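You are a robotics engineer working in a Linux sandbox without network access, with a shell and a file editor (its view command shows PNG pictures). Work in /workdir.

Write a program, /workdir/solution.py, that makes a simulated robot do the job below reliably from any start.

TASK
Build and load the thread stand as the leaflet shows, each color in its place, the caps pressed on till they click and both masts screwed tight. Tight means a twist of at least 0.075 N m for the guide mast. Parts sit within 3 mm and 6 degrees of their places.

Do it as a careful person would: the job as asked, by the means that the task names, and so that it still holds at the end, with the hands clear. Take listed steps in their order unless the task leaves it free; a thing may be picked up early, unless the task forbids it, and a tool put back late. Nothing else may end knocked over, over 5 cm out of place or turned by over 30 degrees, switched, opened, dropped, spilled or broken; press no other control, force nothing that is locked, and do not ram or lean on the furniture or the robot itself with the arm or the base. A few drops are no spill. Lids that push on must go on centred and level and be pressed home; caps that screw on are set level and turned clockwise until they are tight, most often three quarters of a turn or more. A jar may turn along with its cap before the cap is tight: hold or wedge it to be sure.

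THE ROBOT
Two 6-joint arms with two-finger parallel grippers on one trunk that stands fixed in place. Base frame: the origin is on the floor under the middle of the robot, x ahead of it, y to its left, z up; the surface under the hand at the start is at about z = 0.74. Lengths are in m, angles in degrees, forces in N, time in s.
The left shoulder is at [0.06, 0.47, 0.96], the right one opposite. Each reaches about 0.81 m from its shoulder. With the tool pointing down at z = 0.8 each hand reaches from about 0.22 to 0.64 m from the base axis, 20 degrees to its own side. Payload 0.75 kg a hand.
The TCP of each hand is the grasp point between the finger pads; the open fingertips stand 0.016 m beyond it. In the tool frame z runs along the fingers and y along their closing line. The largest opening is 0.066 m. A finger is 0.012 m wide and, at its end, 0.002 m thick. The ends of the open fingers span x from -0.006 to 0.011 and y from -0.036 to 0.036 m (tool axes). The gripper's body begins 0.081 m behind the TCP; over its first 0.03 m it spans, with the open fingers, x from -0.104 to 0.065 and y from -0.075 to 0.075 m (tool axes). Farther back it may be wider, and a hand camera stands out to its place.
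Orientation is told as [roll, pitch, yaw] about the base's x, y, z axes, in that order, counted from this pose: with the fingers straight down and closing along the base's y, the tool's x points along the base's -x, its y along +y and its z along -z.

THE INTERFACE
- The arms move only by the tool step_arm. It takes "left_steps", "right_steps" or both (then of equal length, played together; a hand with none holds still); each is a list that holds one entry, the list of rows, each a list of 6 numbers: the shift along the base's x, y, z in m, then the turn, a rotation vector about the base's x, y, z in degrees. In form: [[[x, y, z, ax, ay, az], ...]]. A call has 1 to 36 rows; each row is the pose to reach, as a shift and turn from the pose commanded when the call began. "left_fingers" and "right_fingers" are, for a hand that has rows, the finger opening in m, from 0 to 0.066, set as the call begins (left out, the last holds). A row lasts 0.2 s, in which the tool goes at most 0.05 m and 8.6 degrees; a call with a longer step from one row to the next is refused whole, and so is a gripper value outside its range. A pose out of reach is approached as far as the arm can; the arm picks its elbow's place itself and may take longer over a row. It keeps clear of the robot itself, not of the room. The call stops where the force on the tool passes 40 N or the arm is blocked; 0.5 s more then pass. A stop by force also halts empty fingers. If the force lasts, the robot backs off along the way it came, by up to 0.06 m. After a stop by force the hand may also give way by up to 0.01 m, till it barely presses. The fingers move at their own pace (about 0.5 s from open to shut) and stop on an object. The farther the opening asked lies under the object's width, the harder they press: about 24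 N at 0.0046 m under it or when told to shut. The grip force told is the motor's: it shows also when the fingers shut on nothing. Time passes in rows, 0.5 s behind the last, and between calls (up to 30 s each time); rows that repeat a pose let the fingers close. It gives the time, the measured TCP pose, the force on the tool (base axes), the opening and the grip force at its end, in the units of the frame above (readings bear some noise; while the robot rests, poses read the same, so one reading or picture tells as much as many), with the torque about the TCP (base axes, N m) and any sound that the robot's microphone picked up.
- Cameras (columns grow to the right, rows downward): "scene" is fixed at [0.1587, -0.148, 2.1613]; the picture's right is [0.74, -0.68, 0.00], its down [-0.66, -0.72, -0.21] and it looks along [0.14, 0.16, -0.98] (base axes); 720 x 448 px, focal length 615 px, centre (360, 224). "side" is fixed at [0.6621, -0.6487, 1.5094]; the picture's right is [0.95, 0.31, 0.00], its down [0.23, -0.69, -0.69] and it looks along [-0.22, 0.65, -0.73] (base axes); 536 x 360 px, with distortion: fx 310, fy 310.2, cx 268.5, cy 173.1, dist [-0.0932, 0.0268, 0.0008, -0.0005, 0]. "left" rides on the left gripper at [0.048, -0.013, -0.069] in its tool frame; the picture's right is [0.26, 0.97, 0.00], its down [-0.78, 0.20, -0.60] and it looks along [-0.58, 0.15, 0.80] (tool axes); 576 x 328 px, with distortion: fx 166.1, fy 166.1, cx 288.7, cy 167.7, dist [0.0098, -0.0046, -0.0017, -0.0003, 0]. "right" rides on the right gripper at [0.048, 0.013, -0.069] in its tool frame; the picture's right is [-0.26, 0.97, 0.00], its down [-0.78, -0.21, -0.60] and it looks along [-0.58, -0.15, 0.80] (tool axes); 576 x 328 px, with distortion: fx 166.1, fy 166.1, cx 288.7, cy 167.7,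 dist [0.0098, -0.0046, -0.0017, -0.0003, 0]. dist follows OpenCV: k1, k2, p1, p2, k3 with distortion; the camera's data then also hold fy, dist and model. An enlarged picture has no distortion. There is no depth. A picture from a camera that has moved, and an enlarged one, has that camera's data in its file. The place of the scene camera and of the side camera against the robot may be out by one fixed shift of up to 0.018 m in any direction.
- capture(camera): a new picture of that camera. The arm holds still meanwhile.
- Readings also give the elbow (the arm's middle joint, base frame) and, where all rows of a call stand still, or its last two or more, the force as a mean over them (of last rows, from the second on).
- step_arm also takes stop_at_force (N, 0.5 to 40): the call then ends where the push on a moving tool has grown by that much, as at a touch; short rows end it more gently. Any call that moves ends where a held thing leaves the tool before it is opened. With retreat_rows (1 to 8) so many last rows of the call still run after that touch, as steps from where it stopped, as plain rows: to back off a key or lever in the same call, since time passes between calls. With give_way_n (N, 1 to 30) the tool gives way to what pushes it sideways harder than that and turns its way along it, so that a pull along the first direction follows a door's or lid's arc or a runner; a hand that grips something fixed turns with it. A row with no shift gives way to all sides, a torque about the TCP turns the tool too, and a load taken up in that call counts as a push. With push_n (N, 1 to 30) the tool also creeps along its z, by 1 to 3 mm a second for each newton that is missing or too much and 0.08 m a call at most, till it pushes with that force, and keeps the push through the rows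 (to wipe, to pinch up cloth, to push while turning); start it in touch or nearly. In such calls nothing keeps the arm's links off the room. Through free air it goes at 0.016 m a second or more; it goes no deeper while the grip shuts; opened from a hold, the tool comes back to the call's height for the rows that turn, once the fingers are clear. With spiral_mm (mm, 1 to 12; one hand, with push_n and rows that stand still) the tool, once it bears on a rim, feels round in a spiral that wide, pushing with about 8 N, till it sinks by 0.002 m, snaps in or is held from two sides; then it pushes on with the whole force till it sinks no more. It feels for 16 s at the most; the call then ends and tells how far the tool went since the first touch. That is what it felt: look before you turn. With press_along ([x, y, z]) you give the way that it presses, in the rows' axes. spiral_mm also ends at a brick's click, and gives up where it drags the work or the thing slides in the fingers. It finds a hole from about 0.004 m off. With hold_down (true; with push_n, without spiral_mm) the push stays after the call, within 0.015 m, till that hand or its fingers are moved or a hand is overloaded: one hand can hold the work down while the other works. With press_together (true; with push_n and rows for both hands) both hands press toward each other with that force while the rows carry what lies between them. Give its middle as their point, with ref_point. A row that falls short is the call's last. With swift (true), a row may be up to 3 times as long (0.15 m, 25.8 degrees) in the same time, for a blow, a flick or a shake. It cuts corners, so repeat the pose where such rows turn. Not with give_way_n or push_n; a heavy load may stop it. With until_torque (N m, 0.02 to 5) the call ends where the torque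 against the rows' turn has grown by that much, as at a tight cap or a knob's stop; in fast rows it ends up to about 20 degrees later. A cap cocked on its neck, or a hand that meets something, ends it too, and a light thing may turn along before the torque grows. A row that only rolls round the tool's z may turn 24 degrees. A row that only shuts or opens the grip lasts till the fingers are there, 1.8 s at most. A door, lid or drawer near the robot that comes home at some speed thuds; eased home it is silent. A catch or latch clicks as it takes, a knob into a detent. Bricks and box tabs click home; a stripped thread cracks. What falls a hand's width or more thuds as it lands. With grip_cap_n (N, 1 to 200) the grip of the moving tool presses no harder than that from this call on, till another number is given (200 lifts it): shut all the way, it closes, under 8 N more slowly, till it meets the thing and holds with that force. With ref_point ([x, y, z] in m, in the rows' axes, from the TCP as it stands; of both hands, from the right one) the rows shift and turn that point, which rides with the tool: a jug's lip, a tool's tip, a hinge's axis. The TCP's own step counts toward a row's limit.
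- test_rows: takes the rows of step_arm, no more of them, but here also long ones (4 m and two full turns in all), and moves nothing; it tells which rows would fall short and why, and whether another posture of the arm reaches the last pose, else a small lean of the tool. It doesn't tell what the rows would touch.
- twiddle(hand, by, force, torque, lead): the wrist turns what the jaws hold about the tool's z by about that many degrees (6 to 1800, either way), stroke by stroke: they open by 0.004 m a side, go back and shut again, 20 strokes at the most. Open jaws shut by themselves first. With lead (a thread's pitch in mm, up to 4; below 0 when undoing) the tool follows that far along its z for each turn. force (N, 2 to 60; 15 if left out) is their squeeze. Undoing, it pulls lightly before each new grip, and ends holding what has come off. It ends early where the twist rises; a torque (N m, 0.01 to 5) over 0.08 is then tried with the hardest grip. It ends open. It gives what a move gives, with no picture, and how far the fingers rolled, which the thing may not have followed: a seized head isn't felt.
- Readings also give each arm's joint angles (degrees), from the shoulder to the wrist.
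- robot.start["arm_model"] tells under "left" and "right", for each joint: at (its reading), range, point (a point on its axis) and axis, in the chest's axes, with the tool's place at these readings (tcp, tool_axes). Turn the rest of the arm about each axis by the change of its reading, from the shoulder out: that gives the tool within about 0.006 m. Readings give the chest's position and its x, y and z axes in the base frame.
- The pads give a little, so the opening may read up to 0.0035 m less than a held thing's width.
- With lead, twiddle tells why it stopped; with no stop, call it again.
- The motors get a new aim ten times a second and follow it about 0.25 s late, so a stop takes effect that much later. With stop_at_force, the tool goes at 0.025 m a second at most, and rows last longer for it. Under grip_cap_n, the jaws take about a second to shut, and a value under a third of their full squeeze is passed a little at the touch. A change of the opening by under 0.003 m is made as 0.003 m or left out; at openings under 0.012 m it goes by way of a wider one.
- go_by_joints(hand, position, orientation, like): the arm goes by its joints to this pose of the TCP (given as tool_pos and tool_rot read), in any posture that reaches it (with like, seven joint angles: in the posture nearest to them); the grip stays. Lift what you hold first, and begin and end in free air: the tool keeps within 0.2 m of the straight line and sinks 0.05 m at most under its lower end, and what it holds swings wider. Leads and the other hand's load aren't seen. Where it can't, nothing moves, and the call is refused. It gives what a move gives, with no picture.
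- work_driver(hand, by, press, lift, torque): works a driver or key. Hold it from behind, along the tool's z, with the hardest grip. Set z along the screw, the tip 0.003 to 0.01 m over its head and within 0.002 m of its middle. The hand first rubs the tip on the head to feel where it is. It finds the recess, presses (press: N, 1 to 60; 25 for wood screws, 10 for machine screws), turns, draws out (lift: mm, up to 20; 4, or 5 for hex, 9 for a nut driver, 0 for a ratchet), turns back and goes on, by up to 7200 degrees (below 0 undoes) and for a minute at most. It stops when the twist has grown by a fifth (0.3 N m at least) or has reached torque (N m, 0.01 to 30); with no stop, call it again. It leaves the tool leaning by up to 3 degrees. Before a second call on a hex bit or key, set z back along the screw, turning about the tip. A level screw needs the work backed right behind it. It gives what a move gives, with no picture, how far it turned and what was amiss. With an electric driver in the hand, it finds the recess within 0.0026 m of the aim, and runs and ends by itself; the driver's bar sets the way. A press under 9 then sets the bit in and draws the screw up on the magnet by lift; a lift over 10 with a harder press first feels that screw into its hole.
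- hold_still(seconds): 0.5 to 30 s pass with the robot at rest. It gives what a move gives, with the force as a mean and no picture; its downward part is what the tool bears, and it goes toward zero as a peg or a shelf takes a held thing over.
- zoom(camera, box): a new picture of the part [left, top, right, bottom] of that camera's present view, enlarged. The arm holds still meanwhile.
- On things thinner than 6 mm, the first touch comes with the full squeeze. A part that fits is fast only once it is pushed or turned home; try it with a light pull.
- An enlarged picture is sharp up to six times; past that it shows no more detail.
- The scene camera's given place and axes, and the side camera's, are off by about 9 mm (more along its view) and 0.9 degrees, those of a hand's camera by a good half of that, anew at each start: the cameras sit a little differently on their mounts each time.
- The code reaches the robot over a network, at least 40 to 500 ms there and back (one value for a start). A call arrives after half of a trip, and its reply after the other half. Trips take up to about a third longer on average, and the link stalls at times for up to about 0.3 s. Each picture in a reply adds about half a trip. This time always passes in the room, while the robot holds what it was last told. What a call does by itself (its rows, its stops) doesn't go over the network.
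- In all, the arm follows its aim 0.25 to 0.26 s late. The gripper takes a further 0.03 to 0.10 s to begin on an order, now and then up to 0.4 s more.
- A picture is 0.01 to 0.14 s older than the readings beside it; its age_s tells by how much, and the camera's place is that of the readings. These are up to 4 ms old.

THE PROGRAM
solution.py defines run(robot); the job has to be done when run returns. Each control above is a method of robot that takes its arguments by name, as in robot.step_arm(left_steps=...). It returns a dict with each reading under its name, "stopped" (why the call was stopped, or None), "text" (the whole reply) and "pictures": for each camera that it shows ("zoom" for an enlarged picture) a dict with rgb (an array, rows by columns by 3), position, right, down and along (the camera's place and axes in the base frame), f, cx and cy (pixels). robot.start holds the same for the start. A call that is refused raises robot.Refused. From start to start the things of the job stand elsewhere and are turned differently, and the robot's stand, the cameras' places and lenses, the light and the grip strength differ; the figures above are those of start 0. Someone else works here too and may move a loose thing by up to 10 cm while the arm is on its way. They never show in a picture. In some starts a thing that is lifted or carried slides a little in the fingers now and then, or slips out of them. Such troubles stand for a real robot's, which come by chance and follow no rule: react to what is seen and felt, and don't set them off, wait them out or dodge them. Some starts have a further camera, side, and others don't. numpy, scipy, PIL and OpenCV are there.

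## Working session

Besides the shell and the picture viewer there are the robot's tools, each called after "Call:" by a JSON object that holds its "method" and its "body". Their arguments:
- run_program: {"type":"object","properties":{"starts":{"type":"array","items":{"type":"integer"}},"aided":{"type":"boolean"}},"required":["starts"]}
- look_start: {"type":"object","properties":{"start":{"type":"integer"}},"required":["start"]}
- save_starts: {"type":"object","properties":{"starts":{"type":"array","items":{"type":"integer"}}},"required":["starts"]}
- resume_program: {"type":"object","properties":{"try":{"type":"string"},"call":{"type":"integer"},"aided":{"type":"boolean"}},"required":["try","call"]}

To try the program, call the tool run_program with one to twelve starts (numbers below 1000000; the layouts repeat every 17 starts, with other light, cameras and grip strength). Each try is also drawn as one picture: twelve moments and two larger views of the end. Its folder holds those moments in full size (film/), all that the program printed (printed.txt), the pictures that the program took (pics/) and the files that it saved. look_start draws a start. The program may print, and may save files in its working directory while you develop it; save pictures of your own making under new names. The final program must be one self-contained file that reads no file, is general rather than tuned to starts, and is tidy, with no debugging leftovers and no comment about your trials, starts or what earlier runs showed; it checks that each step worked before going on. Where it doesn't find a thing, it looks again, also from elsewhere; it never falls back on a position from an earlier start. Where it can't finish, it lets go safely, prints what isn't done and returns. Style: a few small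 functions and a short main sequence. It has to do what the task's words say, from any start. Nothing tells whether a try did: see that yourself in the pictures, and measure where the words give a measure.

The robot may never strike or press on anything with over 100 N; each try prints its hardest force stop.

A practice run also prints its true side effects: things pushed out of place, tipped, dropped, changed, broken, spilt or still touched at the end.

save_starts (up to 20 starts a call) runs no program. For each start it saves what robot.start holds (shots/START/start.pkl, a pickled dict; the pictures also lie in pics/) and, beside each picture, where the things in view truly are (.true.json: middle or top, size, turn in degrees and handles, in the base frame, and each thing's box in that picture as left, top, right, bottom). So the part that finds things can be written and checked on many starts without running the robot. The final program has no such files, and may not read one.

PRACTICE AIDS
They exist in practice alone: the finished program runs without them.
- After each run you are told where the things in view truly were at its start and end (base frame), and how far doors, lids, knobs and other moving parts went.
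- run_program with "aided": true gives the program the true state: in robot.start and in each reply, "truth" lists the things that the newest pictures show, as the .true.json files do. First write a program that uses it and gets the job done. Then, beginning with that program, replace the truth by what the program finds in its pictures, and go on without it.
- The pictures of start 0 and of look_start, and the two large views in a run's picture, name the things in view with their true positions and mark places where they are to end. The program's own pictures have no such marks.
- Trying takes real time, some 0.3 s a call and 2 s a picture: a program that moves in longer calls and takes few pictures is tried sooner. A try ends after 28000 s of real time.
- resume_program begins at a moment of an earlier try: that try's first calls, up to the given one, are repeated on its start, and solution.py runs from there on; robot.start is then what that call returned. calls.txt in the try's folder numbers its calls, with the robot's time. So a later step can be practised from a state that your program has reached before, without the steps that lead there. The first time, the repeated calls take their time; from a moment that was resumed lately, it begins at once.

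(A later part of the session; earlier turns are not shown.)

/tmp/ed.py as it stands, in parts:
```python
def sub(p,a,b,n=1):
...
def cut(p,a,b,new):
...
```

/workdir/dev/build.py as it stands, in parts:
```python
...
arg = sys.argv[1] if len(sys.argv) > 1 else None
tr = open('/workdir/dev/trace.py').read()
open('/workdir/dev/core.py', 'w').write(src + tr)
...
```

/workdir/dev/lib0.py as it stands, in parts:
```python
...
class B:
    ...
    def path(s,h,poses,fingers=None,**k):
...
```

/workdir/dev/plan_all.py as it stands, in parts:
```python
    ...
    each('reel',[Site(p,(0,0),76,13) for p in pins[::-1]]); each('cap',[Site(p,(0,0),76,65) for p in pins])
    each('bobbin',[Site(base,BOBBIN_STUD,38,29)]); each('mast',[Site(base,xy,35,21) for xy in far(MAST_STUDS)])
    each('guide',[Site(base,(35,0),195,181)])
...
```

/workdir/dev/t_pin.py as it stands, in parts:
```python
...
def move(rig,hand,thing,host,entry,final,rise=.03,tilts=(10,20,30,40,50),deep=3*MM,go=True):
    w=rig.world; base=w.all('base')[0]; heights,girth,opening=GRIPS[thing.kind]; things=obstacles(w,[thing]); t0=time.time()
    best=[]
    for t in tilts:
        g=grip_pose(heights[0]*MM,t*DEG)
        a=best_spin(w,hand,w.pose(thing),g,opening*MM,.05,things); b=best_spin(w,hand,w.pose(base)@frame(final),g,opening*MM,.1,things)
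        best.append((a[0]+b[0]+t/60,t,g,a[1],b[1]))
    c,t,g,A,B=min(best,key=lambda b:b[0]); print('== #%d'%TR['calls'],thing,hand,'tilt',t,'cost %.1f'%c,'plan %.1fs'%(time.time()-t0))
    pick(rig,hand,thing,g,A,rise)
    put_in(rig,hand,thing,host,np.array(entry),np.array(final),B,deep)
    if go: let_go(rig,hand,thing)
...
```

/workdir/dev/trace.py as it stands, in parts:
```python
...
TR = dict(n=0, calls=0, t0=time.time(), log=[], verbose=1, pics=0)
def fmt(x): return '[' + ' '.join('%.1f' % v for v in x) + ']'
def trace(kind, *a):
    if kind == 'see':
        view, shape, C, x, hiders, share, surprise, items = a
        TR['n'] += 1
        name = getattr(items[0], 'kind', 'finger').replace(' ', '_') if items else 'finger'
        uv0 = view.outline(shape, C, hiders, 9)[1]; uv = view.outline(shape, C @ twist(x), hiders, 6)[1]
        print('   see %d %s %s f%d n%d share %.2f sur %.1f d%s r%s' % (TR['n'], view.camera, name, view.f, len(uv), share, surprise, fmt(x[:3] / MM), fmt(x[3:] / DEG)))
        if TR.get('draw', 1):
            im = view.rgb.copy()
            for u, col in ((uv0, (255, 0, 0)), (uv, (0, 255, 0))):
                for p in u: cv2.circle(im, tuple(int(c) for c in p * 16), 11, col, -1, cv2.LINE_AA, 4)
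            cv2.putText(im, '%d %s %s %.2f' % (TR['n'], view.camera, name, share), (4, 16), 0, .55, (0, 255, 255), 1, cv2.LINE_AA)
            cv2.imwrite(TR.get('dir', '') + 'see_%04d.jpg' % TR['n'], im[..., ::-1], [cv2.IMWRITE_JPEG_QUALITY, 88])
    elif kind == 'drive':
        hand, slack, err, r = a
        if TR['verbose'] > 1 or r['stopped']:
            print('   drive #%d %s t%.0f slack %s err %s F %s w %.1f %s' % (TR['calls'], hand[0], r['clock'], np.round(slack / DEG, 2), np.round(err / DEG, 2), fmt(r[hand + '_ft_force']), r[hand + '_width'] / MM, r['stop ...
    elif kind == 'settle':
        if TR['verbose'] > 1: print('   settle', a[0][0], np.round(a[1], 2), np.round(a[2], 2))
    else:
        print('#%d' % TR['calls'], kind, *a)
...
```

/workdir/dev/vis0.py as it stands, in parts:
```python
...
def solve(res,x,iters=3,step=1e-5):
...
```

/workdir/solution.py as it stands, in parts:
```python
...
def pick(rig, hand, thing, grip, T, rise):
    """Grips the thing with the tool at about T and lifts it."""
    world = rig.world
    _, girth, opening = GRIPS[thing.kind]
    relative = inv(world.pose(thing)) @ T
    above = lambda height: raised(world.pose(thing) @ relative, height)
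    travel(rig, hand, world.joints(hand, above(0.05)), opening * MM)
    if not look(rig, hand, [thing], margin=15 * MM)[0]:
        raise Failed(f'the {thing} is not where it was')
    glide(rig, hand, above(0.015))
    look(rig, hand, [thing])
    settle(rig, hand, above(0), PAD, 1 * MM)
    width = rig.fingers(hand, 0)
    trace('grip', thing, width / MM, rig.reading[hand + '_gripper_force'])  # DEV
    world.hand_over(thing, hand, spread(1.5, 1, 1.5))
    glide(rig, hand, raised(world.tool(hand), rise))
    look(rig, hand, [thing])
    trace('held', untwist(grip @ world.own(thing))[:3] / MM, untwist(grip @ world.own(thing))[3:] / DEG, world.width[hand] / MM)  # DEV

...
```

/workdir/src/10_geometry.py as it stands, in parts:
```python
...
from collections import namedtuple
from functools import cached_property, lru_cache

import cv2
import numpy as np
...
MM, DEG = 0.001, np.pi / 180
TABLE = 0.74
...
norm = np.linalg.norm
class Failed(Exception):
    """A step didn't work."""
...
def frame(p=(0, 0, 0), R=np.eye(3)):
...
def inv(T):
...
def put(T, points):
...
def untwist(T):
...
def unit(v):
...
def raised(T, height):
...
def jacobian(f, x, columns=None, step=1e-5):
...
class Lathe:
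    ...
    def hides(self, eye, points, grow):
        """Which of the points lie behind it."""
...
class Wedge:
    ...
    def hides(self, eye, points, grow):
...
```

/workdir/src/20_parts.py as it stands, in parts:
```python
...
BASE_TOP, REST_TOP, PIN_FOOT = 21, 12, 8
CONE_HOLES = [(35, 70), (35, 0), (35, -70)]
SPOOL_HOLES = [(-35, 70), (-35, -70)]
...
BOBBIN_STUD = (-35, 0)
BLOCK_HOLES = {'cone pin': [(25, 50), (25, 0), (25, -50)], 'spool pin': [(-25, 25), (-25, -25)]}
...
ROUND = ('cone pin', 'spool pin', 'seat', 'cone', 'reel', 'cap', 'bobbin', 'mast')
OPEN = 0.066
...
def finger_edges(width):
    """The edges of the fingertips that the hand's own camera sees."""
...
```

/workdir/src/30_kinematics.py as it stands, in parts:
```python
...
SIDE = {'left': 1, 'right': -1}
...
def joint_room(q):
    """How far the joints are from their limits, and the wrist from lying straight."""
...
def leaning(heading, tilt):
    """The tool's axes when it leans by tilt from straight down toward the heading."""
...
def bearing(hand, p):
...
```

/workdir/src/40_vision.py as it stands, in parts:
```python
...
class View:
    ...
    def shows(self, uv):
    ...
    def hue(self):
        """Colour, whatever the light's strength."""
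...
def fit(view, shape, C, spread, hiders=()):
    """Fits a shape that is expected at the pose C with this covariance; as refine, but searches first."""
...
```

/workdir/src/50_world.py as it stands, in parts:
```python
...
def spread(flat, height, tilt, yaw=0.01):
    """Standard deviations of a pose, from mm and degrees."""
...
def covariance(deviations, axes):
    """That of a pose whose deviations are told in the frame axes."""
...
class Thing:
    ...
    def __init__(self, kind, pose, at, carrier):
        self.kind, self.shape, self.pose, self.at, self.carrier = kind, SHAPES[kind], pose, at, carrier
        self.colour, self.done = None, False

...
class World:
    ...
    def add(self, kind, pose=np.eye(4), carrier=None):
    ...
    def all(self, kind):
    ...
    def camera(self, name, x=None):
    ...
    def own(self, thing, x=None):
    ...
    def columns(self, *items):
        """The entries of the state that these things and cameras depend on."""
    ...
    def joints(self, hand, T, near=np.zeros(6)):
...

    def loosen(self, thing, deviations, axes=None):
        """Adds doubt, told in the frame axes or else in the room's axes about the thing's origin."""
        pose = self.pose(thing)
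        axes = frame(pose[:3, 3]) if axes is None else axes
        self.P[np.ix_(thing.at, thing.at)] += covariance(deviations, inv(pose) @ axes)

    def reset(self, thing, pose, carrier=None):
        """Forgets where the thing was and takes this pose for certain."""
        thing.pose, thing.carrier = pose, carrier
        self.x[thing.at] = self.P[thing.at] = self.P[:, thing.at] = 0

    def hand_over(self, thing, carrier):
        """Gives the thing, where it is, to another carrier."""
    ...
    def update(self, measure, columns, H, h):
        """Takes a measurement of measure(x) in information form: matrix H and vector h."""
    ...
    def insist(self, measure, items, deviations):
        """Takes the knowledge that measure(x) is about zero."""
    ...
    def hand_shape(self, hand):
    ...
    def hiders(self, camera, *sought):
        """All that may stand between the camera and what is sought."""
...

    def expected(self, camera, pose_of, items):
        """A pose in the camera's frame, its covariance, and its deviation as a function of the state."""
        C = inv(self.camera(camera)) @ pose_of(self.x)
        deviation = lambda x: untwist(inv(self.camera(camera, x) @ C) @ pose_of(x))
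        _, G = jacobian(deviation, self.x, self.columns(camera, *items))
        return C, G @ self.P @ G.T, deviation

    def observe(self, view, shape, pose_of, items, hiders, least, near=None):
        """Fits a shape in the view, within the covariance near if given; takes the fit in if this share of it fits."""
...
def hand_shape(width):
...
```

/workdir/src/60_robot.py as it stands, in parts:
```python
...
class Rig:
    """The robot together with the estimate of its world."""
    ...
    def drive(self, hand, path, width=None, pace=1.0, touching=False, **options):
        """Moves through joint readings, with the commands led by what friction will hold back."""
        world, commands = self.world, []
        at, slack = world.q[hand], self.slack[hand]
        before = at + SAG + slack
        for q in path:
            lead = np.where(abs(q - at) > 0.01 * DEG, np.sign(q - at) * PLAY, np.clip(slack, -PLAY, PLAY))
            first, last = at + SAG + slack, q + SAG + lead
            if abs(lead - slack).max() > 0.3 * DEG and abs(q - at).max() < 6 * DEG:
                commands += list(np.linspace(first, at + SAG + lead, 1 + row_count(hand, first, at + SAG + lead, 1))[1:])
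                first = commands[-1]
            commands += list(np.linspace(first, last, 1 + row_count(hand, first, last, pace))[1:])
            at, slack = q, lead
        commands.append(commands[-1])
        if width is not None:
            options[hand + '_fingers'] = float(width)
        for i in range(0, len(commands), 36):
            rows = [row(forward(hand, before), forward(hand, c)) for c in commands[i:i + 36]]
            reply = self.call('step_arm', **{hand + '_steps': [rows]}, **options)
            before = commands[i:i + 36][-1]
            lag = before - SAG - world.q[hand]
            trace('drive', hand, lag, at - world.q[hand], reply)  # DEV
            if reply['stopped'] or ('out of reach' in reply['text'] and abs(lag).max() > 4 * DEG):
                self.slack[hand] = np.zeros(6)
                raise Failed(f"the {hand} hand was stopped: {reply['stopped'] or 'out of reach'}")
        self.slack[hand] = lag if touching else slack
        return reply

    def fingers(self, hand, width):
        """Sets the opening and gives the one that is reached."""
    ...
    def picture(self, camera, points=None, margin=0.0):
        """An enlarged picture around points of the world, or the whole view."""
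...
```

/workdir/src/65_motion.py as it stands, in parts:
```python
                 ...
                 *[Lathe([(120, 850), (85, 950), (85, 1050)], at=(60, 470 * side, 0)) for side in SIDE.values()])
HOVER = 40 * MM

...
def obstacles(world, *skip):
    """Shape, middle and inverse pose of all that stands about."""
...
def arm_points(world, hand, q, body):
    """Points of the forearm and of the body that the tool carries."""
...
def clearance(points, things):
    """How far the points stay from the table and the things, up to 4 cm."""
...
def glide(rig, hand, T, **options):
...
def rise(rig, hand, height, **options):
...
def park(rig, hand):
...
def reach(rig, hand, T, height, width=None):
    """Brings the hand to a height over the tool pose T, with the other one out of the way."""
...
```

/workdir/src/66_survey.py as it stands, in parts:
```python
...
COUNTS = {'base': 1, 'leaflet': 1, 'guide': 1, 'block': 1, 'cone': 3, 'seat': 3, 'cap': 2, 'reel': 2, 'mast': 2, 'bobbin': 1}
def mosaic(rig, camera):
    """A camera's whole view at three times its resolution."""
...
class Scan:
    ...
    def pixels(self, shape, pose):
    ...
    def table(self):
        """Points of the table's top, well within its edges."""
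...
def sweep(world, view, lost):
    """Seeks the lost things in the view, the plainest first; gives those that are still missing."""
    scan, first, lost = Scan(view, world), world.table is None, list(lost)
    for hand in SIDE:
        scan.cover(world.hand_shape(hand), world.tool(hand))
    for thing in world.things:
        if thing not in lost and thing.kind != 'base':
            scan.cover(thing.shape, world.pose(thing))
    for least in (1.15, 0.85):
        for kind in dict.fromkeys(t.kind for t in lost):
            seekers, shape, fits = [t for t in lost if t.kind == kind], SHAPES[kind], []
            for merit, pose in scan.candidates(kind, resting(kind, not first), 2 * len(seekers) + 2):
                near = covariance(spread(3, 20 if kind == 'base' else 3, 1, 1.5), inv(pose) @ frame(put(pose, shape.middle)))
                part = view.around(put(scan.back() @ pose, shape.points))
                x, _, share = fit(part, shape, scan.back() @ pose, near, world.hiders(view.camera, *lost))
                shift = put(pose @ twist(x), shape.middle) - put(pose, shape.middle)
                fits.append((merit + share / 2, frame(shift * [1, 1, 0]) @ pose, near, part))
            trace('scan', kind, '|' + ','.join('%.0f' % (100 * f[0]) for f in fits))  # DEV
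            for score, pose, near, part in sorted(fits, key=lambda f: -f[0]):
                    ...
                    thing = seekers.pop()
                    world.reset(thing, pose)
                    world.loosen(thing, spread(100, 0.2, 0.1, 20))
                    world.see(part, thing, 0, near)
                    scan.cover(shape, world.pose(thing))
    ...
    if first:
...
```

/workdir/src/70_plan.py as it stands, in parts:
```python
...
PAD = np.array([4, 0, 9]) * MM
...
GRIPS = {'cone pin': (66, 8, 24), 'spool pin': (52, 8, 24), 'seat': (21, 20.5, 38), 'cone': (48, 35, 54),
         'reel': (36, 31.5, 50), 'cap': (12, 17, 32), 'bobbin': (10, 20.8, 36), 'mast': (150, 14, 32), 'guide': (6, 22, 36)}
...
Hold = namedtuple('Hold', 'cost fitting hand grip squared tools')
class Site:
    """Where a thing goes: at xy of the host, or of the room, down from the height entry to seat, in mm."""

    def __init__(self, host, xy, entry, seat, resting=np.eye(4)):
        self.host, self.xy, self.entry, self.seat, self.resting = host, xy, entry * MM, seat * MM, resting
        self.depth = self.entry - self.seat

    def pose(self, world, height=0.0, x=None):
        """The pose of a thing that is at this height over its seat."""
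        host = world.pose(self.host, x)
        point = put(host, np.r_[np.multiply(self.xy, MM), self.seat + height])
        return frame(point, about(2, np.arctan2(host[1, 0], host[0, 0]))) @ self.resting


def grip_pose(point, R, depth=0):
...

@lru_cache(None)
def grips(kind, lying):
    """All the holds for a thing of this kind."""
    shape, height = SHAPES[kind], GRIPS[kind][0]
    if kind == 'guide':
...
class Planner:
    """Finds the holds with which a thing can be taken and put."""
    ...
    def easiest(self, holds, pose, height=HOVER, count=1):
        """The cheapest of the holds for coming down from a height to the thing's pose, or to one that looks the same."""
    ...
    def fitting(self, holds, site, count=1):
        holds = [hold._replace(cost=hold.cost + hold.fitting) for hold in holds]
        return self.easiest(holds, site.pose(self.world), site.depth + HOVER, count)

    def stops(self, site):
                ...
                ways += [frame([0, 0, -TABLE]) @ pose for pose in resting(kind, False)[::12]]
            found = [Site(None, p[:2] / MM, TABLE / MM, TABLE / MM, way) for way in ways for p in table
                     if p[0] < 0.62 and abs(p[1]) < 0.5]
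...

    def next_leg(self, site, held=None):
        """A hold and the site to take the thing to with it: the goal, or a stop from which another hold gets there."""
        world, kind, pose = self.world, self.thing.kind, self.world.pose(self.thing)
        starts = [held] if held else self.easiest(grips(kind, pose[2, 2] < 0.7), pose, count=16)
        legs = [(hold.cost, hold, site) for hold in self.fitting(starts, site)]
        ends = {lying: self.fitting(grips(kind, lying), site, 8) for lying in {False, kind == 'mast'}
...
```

```bash
cd /workdir; python3 - <<'EOF'
import sys; sys.path.insert(0,'/tmp')
from ed import *
cut('src/50_world.py',"    def loosen(self","    def reset(",'''    def doubt(self, thing, deviations, point=None, axes=np.eye(4)):
        """A covariance of the thing's pose, told along the axes and about a point: its origin, if none is given."""
        pose = self.pose(thing)
        return covariance(deviations, inv(pose) @ frame(pose[:3, 3] if point is None else point, axes[:3, :3]))

    def loosen(self, thing, doubt):
        self.P[np.ix_(thing.at, thing.at)] += doubt

''')
cut('src/50_world.py',"    def expected(","\n\n@lru_cache(None)\ndef finger_shape",'''    def observe(self, view, shape, item, hiders, least, doubt=0, near=None):
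        """Fits the shape of a thing or hand in the view and takes the fit in, if at least this share of it fits.

        The search covers the covariance near, or else the estimate's own and a doubt whether the thing has moved.
        """
        C = inv(self.camera(view.camera)) @ self.pose(item)
        deviation = lambda x: untwist(inv(self.camera(view.camera, x) @ C) @ self.pose(item, x))
        G = jacobian(deviation, self.x, self.columns(view.camera, item))[1]
        ray = put(inv(C), [0, 0, 0]) - shape.middle
        floor = np.diag(spread(0.08, 0.08, 0.1, 0.1) ** 2)
        floor[:3, :3] += np.outer(ray, ray) * 0.003 ** 2
        S = G @ self.P @ G.T + floor
        search = S + doubt if near is None else near + floor
        x, H, share = fit(view, shape, C, search, hiders)
        pull, soften = np.linalg.solve(search, x), np.linalg.inv(np.eye(6) + H @ floor)
        H, h = soften @ H, soften @ (H @ x + pull)
        moved = evidence(S + doubt, H, h) - evidence(S, H, h)
        trace('see', view, shape, C, x, hiders, share, np.sqrt(x @ pull), item, moved)  # DEV
        if share < least or x @ pull > 36:
            return False
        if moved > 4:
            self.loosen(item, doubt)
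        self.update(deviation, self.columns(view.camera, item), H, h)
        return True

    def see(self, view, thing, least, doubt=0, near=None):
        return self.observe(view, thing.shape, thing, self.hiders(view.camera, thing), least, doubt, near)


def evidence(S, H, h):
    """The log of how well the covariance S accounts for a measurement in information form."""
    return (h @ np.linalg.solve(np.linalg.inv(S) + H, h) - np.linalg.slogdet(np.eye(6) + H @ S)[1]) / 2
''')
sub('src/66_survey.py',"""                    world.loosen(thing, spread(100, 0.2, 0.1, 20))
                    world.see(part, thing, 0, near)""","""                    world.loosen(thing, world.doubt(thing, spread(100, 0.2, 0.1, 20)))
                    world.see(part, thing, 0, near=near)""")
sub('src/60_robot.py',"self.slack[hand] = lag if touching else slack","self.slack[hand] = lag if touching else slack + 0.4 * (lag - slack)")
sub('src/65_motion.py',"HOVER = 40 * MM","HOVER = 45 * MM")
sub('src/70_plan.py','''    """Where a thing goes: at xy of the host, or of the room, down from the height entry to seat, in mm."""

    def __init__(self, host, xy, entry, seat, resting=np.eye(4)):
        self.host, self.xy, self.entry, self.seat, self.resting = host, xy, entry * MM, seat * MM, resting
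        self.depth = self.entry - self.seat

    def pose(self, world, height=0.0, x=None):
        """The pose of a thing that is at this height over its seat."""
        host = world.pose(self.host, x)
''','''    """Where a thing goes: at xy of the host, or of the room, down from the height entry to seat, in mm.

    It is let go the height short over its seat.
    """

    def __init__(self, host, xy, entry, seat, short=0, resting=np.eye(4)):
        self.host, self.xy, self.resting = host, xy, resting
        self.seat, self.depth, self.short = seat * MM, (entry - seat) * MM, short * MM

    def pose(self, world, height=0.0):
        """The pose of a thing that is at this height over its seat."""
        host = world.pose(self.host)
''')
sub('src/70_plan.py',"site.pose(self.world), site.depth + HOVER, count)","site.pose(self.world, site.short), site.depth + HOVER, count)")
sub('src/70_plan.py',"TABLE / MM, TABLE / MM, way)","TABLE / MM, TABLE / MM, 0, way)")
sub('src/70_plan.py',"    def next_leg(self, site, held=None):","    def next_leg(self, site):")
sub('src/70_plan.py',"        starts = [held] if held else self.easiest(grips(kind, pose[2, 2] < 0.7), pose, count=16)\n","""        if self.thing.carrier in SIDE:
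            grip = inv(world.own(self.thing))
            starts = [Hold(0, self.thing.fitting, self.thing.carrier, grip, grip, ())]
        else:
            starts = self.easiest(grips(kind, pose[2, 2] < 0.7), pose, count=16)
""")
sub('src/50_world.py',"self.colour, self.done = None, False","self.colour, self.fitting, self.done = None, 0, False")
sub('dev/plan_all.py','BOBBIN_STUD,38,29','BOBBIN_STUD,38,21,8')
sub('dev/trace.py',"view, shape, C, x, hiders, share, surprise, items = a","view, shape, C, x, hiders, share, surprise, item, moved = a")
sub('dev/trace.py',"name = getattr(items[0], 'kind', 'finger').replace(' ', '_') if items else 'finger'","name = getattr(item, 'kind', 'finger').replace(' ', '_')")
sub('dev/trace.py',"print('   see %d %s %s f%d n%d share %.2f sur %.1f d%s r%s' % (TR['n'], view.camera, name, view.f, len(uv), share, surprise, fmt(x[:3] / MM), fmt(x[3:] / DEG)))","print('   see %d #%d %s %s n%d sh %.2f sur %.1f d%s r%s%s' % (TR['n'], TR['calls'], view.camera[0], name, len(uv), share, surprise, fmt(x[:3] / MM), fmt(x[3:] / DEG), ' MOVED %.0f' % moved if moved > 4 else ''))")
EOF
cat > src/68_look.py <<'EOF'


# ---------------------------------------------------------------- looking

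HUES = {'cone': {'red': (0.8, 0.5), 'yellow': (0.05, 0.75), 'blue': (0.25, -0.7)},
        'reel': {'green': (-0.45, 0.3), 'pink': (0.45, 0.0)}}


def points_of(world, *things):
    return np.vstack([put(world.pose(t), t.shape.points) for t in things])


def slips(world, thing):
    """How a thing may have moved unseen: down and round the closing line in a hand, or else along the table."""
    middle = put(world.pose(thing), thing.shape.middle)
    if thing.carrier in SIDE:
        tool = world.tool(thing.carrier)
        return (world.doubt(thing, spread(0.1, 5, 0)) +
                world.doubt(thing, np.r_[2 * MM, 0, 2 * MM, 0, 3 * DEG, 0], put(tool, PAD), tool))
    if thing.carrier:
        return world.doubt(thing, spread(0.5, 2, 2))
    return world.doubt(thing, spread(4, 0.2, 0.1, 0.01 if thing.kind in ROUND and thing.pose[2, 2] > 0.7 else 1.5), middle)


def look(rig, camera, things, points=None, margin=12 * MM):
    """Takes a picture of the things, or of these points, and tells for each thing whether it was found."""
    world = rig.world
    view = rig.picture(camera, points_of(world, *things) if points is None else points, margin)
    return [world.see(view, t, 0.35 if t.kind == 'mast' else 0.52, slips(world, t)) for t in things]


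def overlook(rig, hand, point, swing=0.0):
    """Brings the hand's camera to where it has the point before it, if it can from the side swing."""
    world = rig.world
    for share, tilt, height in product((1, 0.5, 0), (25, 35, 45, 55), (0.14, 0.2, 0.26)):
        R = leaning(bearing(hand, point) + share * swing, tilt * DEG)
        T = frame(point + R[:, 2] * height / R[2, 2], R)
        q = world.joints(hand, T)
        if joint_room(q) > 4 * DEG and clearance(arm_points(world, hand, q, hand_shape(OPEN).points), obstacles(world)) > 0.03:
            return reach(rig, hand, T, 0, OPEN)
    raise Failed(f'the {hand} camera finds no place to look from')


def nearer_hand(point):
    return 'left' if point[1] > 0 else 'right'


def survey(rig, lost):
    """Seeks the lost things, and those that have left their places, from above and then with the hands' cameras."""
    world = rig.world
    for hand in SIDE:
        park(rig, hand)
    view = mosaic(rig, 'scene')
    if world.table is not None:
        back = inv(world.camera('scene'))
        lost = lost + [t for t in world.things if t.kind in COUNTS and not t.carrier and t not in lost and
                       not world.see(view.around(put(back, points_of(world, t))), t, 0.3, slips(world, t))]
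    lost = sweep(world, view, lost)
    for y, x in product((-0.35, 0.35, -0.1, 0.1), (0.4, 0.6)):
        if lost:
            overlook(rig, nearer_hand([x, y]), np.array([x, y, TABLE + 0.1]))
            lost = sweep(world, mosaic(rig, nearer_hand([x, y])), lost)
    if lost:
        raise Failed(f'the {lost[0]} was not found')


def calibrate(rig, hand):
    """Learns the errors of an arm and its camera from views of its fingers and of the base."""
    world, seen = rig.world, 0
    base = world.all('base')[0]
    for swing in (0, 50, -45):
        overlook(rig, hand, put(world.pose(base), base.shape.middle) + [0, 0.05 * SIDE[hand], 0], SIDE[hand] * swing * DEG)
        tips = finger_edges(world.width[hand])
        if not seen:
            world.observe(rig.picture(hand, put(world.tool(hand), tips.points), 12 * MM), tips, hand, (), 0.6)
        seen += look(rig, hand, [base], margin=40 * MM)[0]
    if seen < 2:
        raise Failed(f'the {hand} camera does not find the base')


def tell_colours(rig, kind):
    """Names the colours of the cones or reels by the thread on their sides."""
    world, hues = rig.world, []
    for thing in world.all(kind):
        hand = nearer_hand(world.pose(thing)[:3, 3])
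        overlook(rig, hand, world.pose(thing)[:3, 3])
        view = rig.picture(hand, points_of(world, thing), 25 * MM)
        if not world.see(view, thing, 0.52, slips(world, thing)):
            raise Failed(f'the {thing} is not where it was')
        C = inv(world.camera(hand)) @ world.pose(thing)
        side = thing.shape.points[abs(thing.shape.points[:, 2] - 25 * MM) < 15 * MM]
        uv = view.pixels(put(C, side[~thing.shape.hides(inv(C)[:3, 3], side, -1 * MM)]))
        hues.append(np.median(view.hue()[tuple(uv[view.shows(uv)].astype(int).T[::-1])], 0))
        trace('hue', kind, hues[-1])  # DEV
    names = max(permutations(HUES[kind]), key=lambda names: sum(unit(hue) @ HUES[kind][n] for hue, n in zip(hues, names)))
    for thing, name in zip(world.all(kind), names):
        thing.colour = name
EOF
cat > src/75_handle.py <<'EOF'


# ---------------------------------------------------------------- taking and putting

def holds(rig, hand, thing):
    return abs(rig.world.width[hand] + 1.3 * MM - GRIPS[thing.kind][1] * MM) < 3.5 * MM


def grasp(rig, hand, thing):
    """Shuts the fingers on the thing, which squares it between them."""
    world = rig.world
    rig.fingers(hand, 0)
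    trace('grip', thing, '%.1f' % (world.width[hand] / MM))  # DEV
    if not holds(rig, hand, thing):
        rig.fingers(hand, GRIPS[thing.kind][2] * MM)
        raise Failed(f'the fingers missed the {thing}')
    world.hand_over(thing, hand)
    tool, free = world.tool(hand), 2 if thing.kind in ROUND else 1
    world.loosen(thing, world.doubt(thing, np.r_[0.5 * MM, 4 * MM, 0.5 * MM, 8 * DEG, 0.7 * DEG, 8 * DEG], put(tool, PAD), tool))
    point = put(inv(world.own(thing)), PAD) * (np.arange(3) >= free)
    world.insist(lambda x: np.r_[put(world.own(thing, x), point)[1], world.own(thing, x)[1, free:3]], [thing],
                 [0.3 * MM] + [1 * DEG] * (3 - free))


def take(rig, thing, hold):
    world, hand = rig.world, hold.hand
    relative = inv(world.pose(thing)) @ hold.tools[0]
    reach(rig, hand, hold.tools[0], HOVER, GRIPS[thing.kind][2] * MM)
    for height in (15 * MM, 0):
        if not look(rig, hand, [thing])[0]:
            raise Failed(f'the {thing} is not where it was')
        glide(rig, hand, raised(world.pose(thing) @ relative, height))
    trace('at', fmt(untwist(inv(world.pose(thing) @ relative) @ world.tool(hand))[:3] / MM))  # DEV
    grasp(rig, hand, thing)
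    thing.fitting = hold.fitting
    rise(rig, hand, 35 * MM)
    look(rig, hand, [thing])


def offset(world, thing, site):
    """Where the thing is against its seat."""
    return world.pose(thing)[:3, 3] - site.pose(world)[:3, 3]


def sight(rig, hand, thing, site):
    """Looks at the thing together with its site and what that stands in."""
    world, hosts = rig.world, [site.host]
    while hosts[0]:
        hosts.insert(0, hosts[0].carrier)
    around = site.pose(world, site.depth)[:3, 3] + 30 * MM * np.r_[np.eye(3)[:2], -np.eye(3)]
    return look(rig, hand, hosts[1:] + [thing], np.vstack([points_of(world, thing), around]))


def lower(rig, thing, hold, site):
    """Carries the thing to its site and lets it down into it."""
    world, hand = rig.world, hold.hand
    turned = inv(site.pose(world)[:3, :3].tolist() and frame(R=site.pose(world)[:3, :3])) @ frame(R=(hold.tools[-1] @ world.own(thing))[:3, :3])
    aim = lambda height: site.pose(world, height) @ turned @ inv(world.own(thing))
    reach(rig, hand, aim(site.depth), 30 * MM)
    if not all(sight(rig, hand, thing, site)):
        raise Failed(f'the {thing} or its place is not where it was')
    for _ in range(6):
        glide(rig, hand, aim(site.depth + 8 * MM))
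        sight(rig, hand, thing, site)
        trace('over', fmt(offset(world, thing, site) / MM))  # DEV
        glide(rig, hand, aim(max(site.depth - 14 * MM, site.short - 2 * MM)), touching=True, pace=0.2)
        trace('read', fmt(offset(world, thing, site) / MM), fmt(rig.reading[hand + '_ft_force']))  # DEV
        sight(rig, hand, thing, site)
        trace('seen', fmt(offset(world, thing, site) / MM), 'entry %.0f' % (site.depth / MM))  # DEV
        if offset(world, thing, site)[2] < max(site.depth - 4 * MM, site.short + 2 * MM):
            break
    else:
        raise Failed(f'the {thing} does not go in')
    if offset(world, thing, site)[2] > site.short + 1.5 * MM:
        glide(rig, hand, aim(site.short - 2 * MM), touching=True, pace=0.2)
        trace('down', fmt(offset(world, thing, site) / MM), fmt(rig.reading[hand + '_ft_force']))  # DEV


def let_go(rig, hand, thing, site):
    """Opens the fingers, draws back and sees that the thing sits in its site."""
    world = rig.world
    rig.fingers(hand, GRIPS[thing.kind][2] * MM)
    world.hand_over(thing, site.host)
    if site.short:
        thing.pose = raised(thing.pose, -site.short)
    world.loosen(thing, world.doubt(thing, spread(0.7, 1.5, 1.5)))
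    rise(rig, hand, 30 * MM)
    seen = sight(rig, hand, thing, site)
    trace('left', thing, fmt(offset(world, thing, site) / MM), 'tilt', fmt(world.pose(thing)[:2, 2] / DEG))  # DEV
    if not seen[-1] or norm(offset(world, thing, site)) > 2.5 * MM:
        raise Failed(f'the {thing} does not sit in its place')


def recover(rig, thing):
    """Draws the hands back and finds out where things are."""
    world, hand = rig.world, thing.carrier
    if hand in SIDE and not holds(rig, hand, thing):
        rig.fingers(hand, OPEN)
        world.reset(thing, frame([0, 0, -1]))
    survey(rig, [thing] if thing.pose[2, 3] == -1 else [])


def bring(rig, thing, site, finish=None):
    """Gets the thing into its site, by way of stops if need be, and tries again after a mishap."""
    world, mishaps = rig.world, 0
    while not thing.done:
        try:
            hold, goal = Planner(world, thing).next_leg(site)
            trace('== leg', thing, hold.hand, 'cost %.1f' % hold.cost, 'goal' if goal is site else 'stop', 'held' if thing.carrier in SIDE else '', 't%.0f' % rig.reading['clock'])  # DEV
            if thing.carrier not in SIDE:
                take(rig, thing, hold)
                continue
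            lower(rig, thing, hold, goal)
            if finish and goal is site:
                finish(rig, hold.hand, thing, site)
            let_go(rig, hold.hand, thing, goal)
            thing.done = goal is site
        except Failed as trouble:
            mishaps += 1
            if mishaps > 5:
                raise
            print(f'Trying again, as {trouble}.')
            recover(rig, thing)
EOF
cat > src/80_job.py <<'EOF'


# ---------------------------------------------------------------- the job

def furnish(world):
    """Adds what stands in or under the things that were found."""
    block, guide = world.all('block')[0], world.all('guide')[0]
    for kind, holes in BLOCK_HOLES.items():
        for xy in holes:
            pin = world.add(kind, frame(np.r_[xy, 6] * MM), block)
            world.loosen(pin, world.doubt(pin, spread(1, 0.5, 2)))
    world.add('rests', world.pose(guide))


def nearest(world, kind, site):
    """The loose thing of this kind that is nearest to the site."""
    goal = site.pose(world)[:3, 3]
    return min((t for t in world.all(kind) if not t.done), key=lambda t: norm(world.pose(t)[:3, 3] - goal))


def prepare(rig):
    world = rig.world
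    survey(rig, [world.add(kind, frame([0, 0, -1])) for kind, count in COUNTS.items() for _ in range(count)])
    furnish(world)
    for hand in ('right', 'left'):
        calibrate(rig, hand)
    for kind in HUES:
        tell_colours(rig, kind)


def fill(rig, kind, sites, colours=None, finish=None):
    """Brings a thing of the kind to each site, beginning with the site that is farthest from where they lie."""
    world, placed = rig.world, {}
    middle = np.mean([world.pose(t)[:3, 3] for t in world.all(kind)], 0)
    for i in np.argsort([-norm(site.pose(world)[:3, 3] - middle) for site in sites]):
        placed[i] = next(t for t in world.all(kind) if t.colour == colours[i]) if colours else nearest(world, kind, sites[i])
        bring(rig, placed[i], sites[i], finish)
    return [placed[i] for i in range(len(sites))]


def run(robot):
    rig = Rig(robot)
    prepare(rig)
    base = rig.world.all('base')[0]
    pins = fill(rig, 'cone pin', [Site(base, xy, BASE_TOP, PIN_FOOT) for xy in CONE_HOLES])
    fill(rig, 'seat', [Site(pin, (0, 0), 90, 13) for pin in pins])
    fill(rig, 'cone', [Site(pin, (0, 0), 90, 17) for pin in pins], ('red', 'yellow', 'blue'))
    pins = fill(rig, 'spool pin', [Site(base, xy, BASE_TOP, PIN_FOOT) for xy in SPOOL_HOLES])
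    fill(rig, 'reel', [Site(pin, (0, 0), 76, 13) for pin in pins], ('green', 'pink'))
    fill(rig, 'cap', [Site(pin, (0, 0), 76, 65) for pin in pins])
    fill(rig, 'bobbin', [Site(base, BOBBIN_STUD, 38, BASE_TOP, 8)])
    for hand in SIDE:
        park(rig, hand)
EOF
python3 - <<'EOF'
import sys; sys.path.insert(0,'/tmp')
from ed import *
sub('src/10_geometry.py','from functools import cached_property, lru_cache\n','from functools import cached_property, lru_cache\nfrom itertools import permutations, product\n')
sub('src/75_handle.py',"    turned = inv(site.pose(world)[:3, :3].tolist() and frame(R=site.pose(world)[:3, :3])) @ frame(R=(hold.tools[-1] @ world.own(thing))[:3, :3])\n","    turned = inv(site.pose(world, site.short)) @ hold.tools[-1] @ world.own(thing)\n")
EOF
cat > dev/t_prep.py <<'EOF'
def run(robot):
    TR['verbose']=2
    rig=Rig(robot); prepare(rig); w=rig.world; base=w.all('base')[0]
    print([str(t) for t in w.things])
    pins = fill(rig, 'cone pin', [Site(base, xy, BASE_TOP, PIN_FOOT) for xy in CONE_HOLES[1:2]])
    fill(rig, 'seat', [Site(pin, (0, 0), 90, 13) for pin in pins])
    fill(rig, 'cone', [Site(pin, (0, 0), 90, 17) for pin in pins])
    for hand in SIDE: park(rig, hand)
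EOF
python3 dev/build.py dev/t_prep.py; python3 dev/plan_all.py 11; cat /tmp/t4.py | head -30
```

```text
1473 lines
11 12s mtR120@44:2>L75@70:3 mtR75@70:2 geL30@-116:9r20
import sys,glob; sys.path.insert(0,'/workdir/dev')
from replay import *
import io,contextlib
ims=[]; TR['draw']=0
for run in sorted(glob.glob('runs/01[12]_*'))[int(sys.argv[1]):int(sys.argv[2])]:
    log=load(run[5:]); v,C=mosaic_of(log)
    for i,rig,view in views(log):
        if view is not None and view.camera=='scene': break
    w=rig.world; t0=time.time()
    lost=[w.add(k) for k,n in COUNTS.items() for _ in range(n)]
    f=io.StringIO()
    with contextlib.redirect_stdout(f): miss=sweep(w,v,lost)
    print(run,'%.1fs'%(time.time()-t0),'missing',[t.kind for t in miss],' '.join(k+' '+' '.join(l.split()[-1] for l in f.getvalue().splitlines() if 'scan '+k in l) for k in COUNTS).replace('0.','').replace('1.00','99'))
    pickle.dump(w,open('/tmp/world%s.pkl'%run[-2:],'wb'))
    C=w.camera('scene'); im=v.rgb.copy()
    for t in w.things:
        for p in v.outline(t.shape,inv(C)@w.pose(t),(),5)[1]: cv2.circle(im,tuple(int(c) for c in p),2,(0,255,0),-1)
    for p in v.pixels(put(inv(C),w.table)): cv2.circle(im,tuple(int(c) for c in p),3,(0,0,255),-1)
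    v.rgb=im; cv2.imwrite('/tmp/top%s.png'%run[-2:],topdown(v,C,.0025,(1.0,.2))[...,::-1])
```

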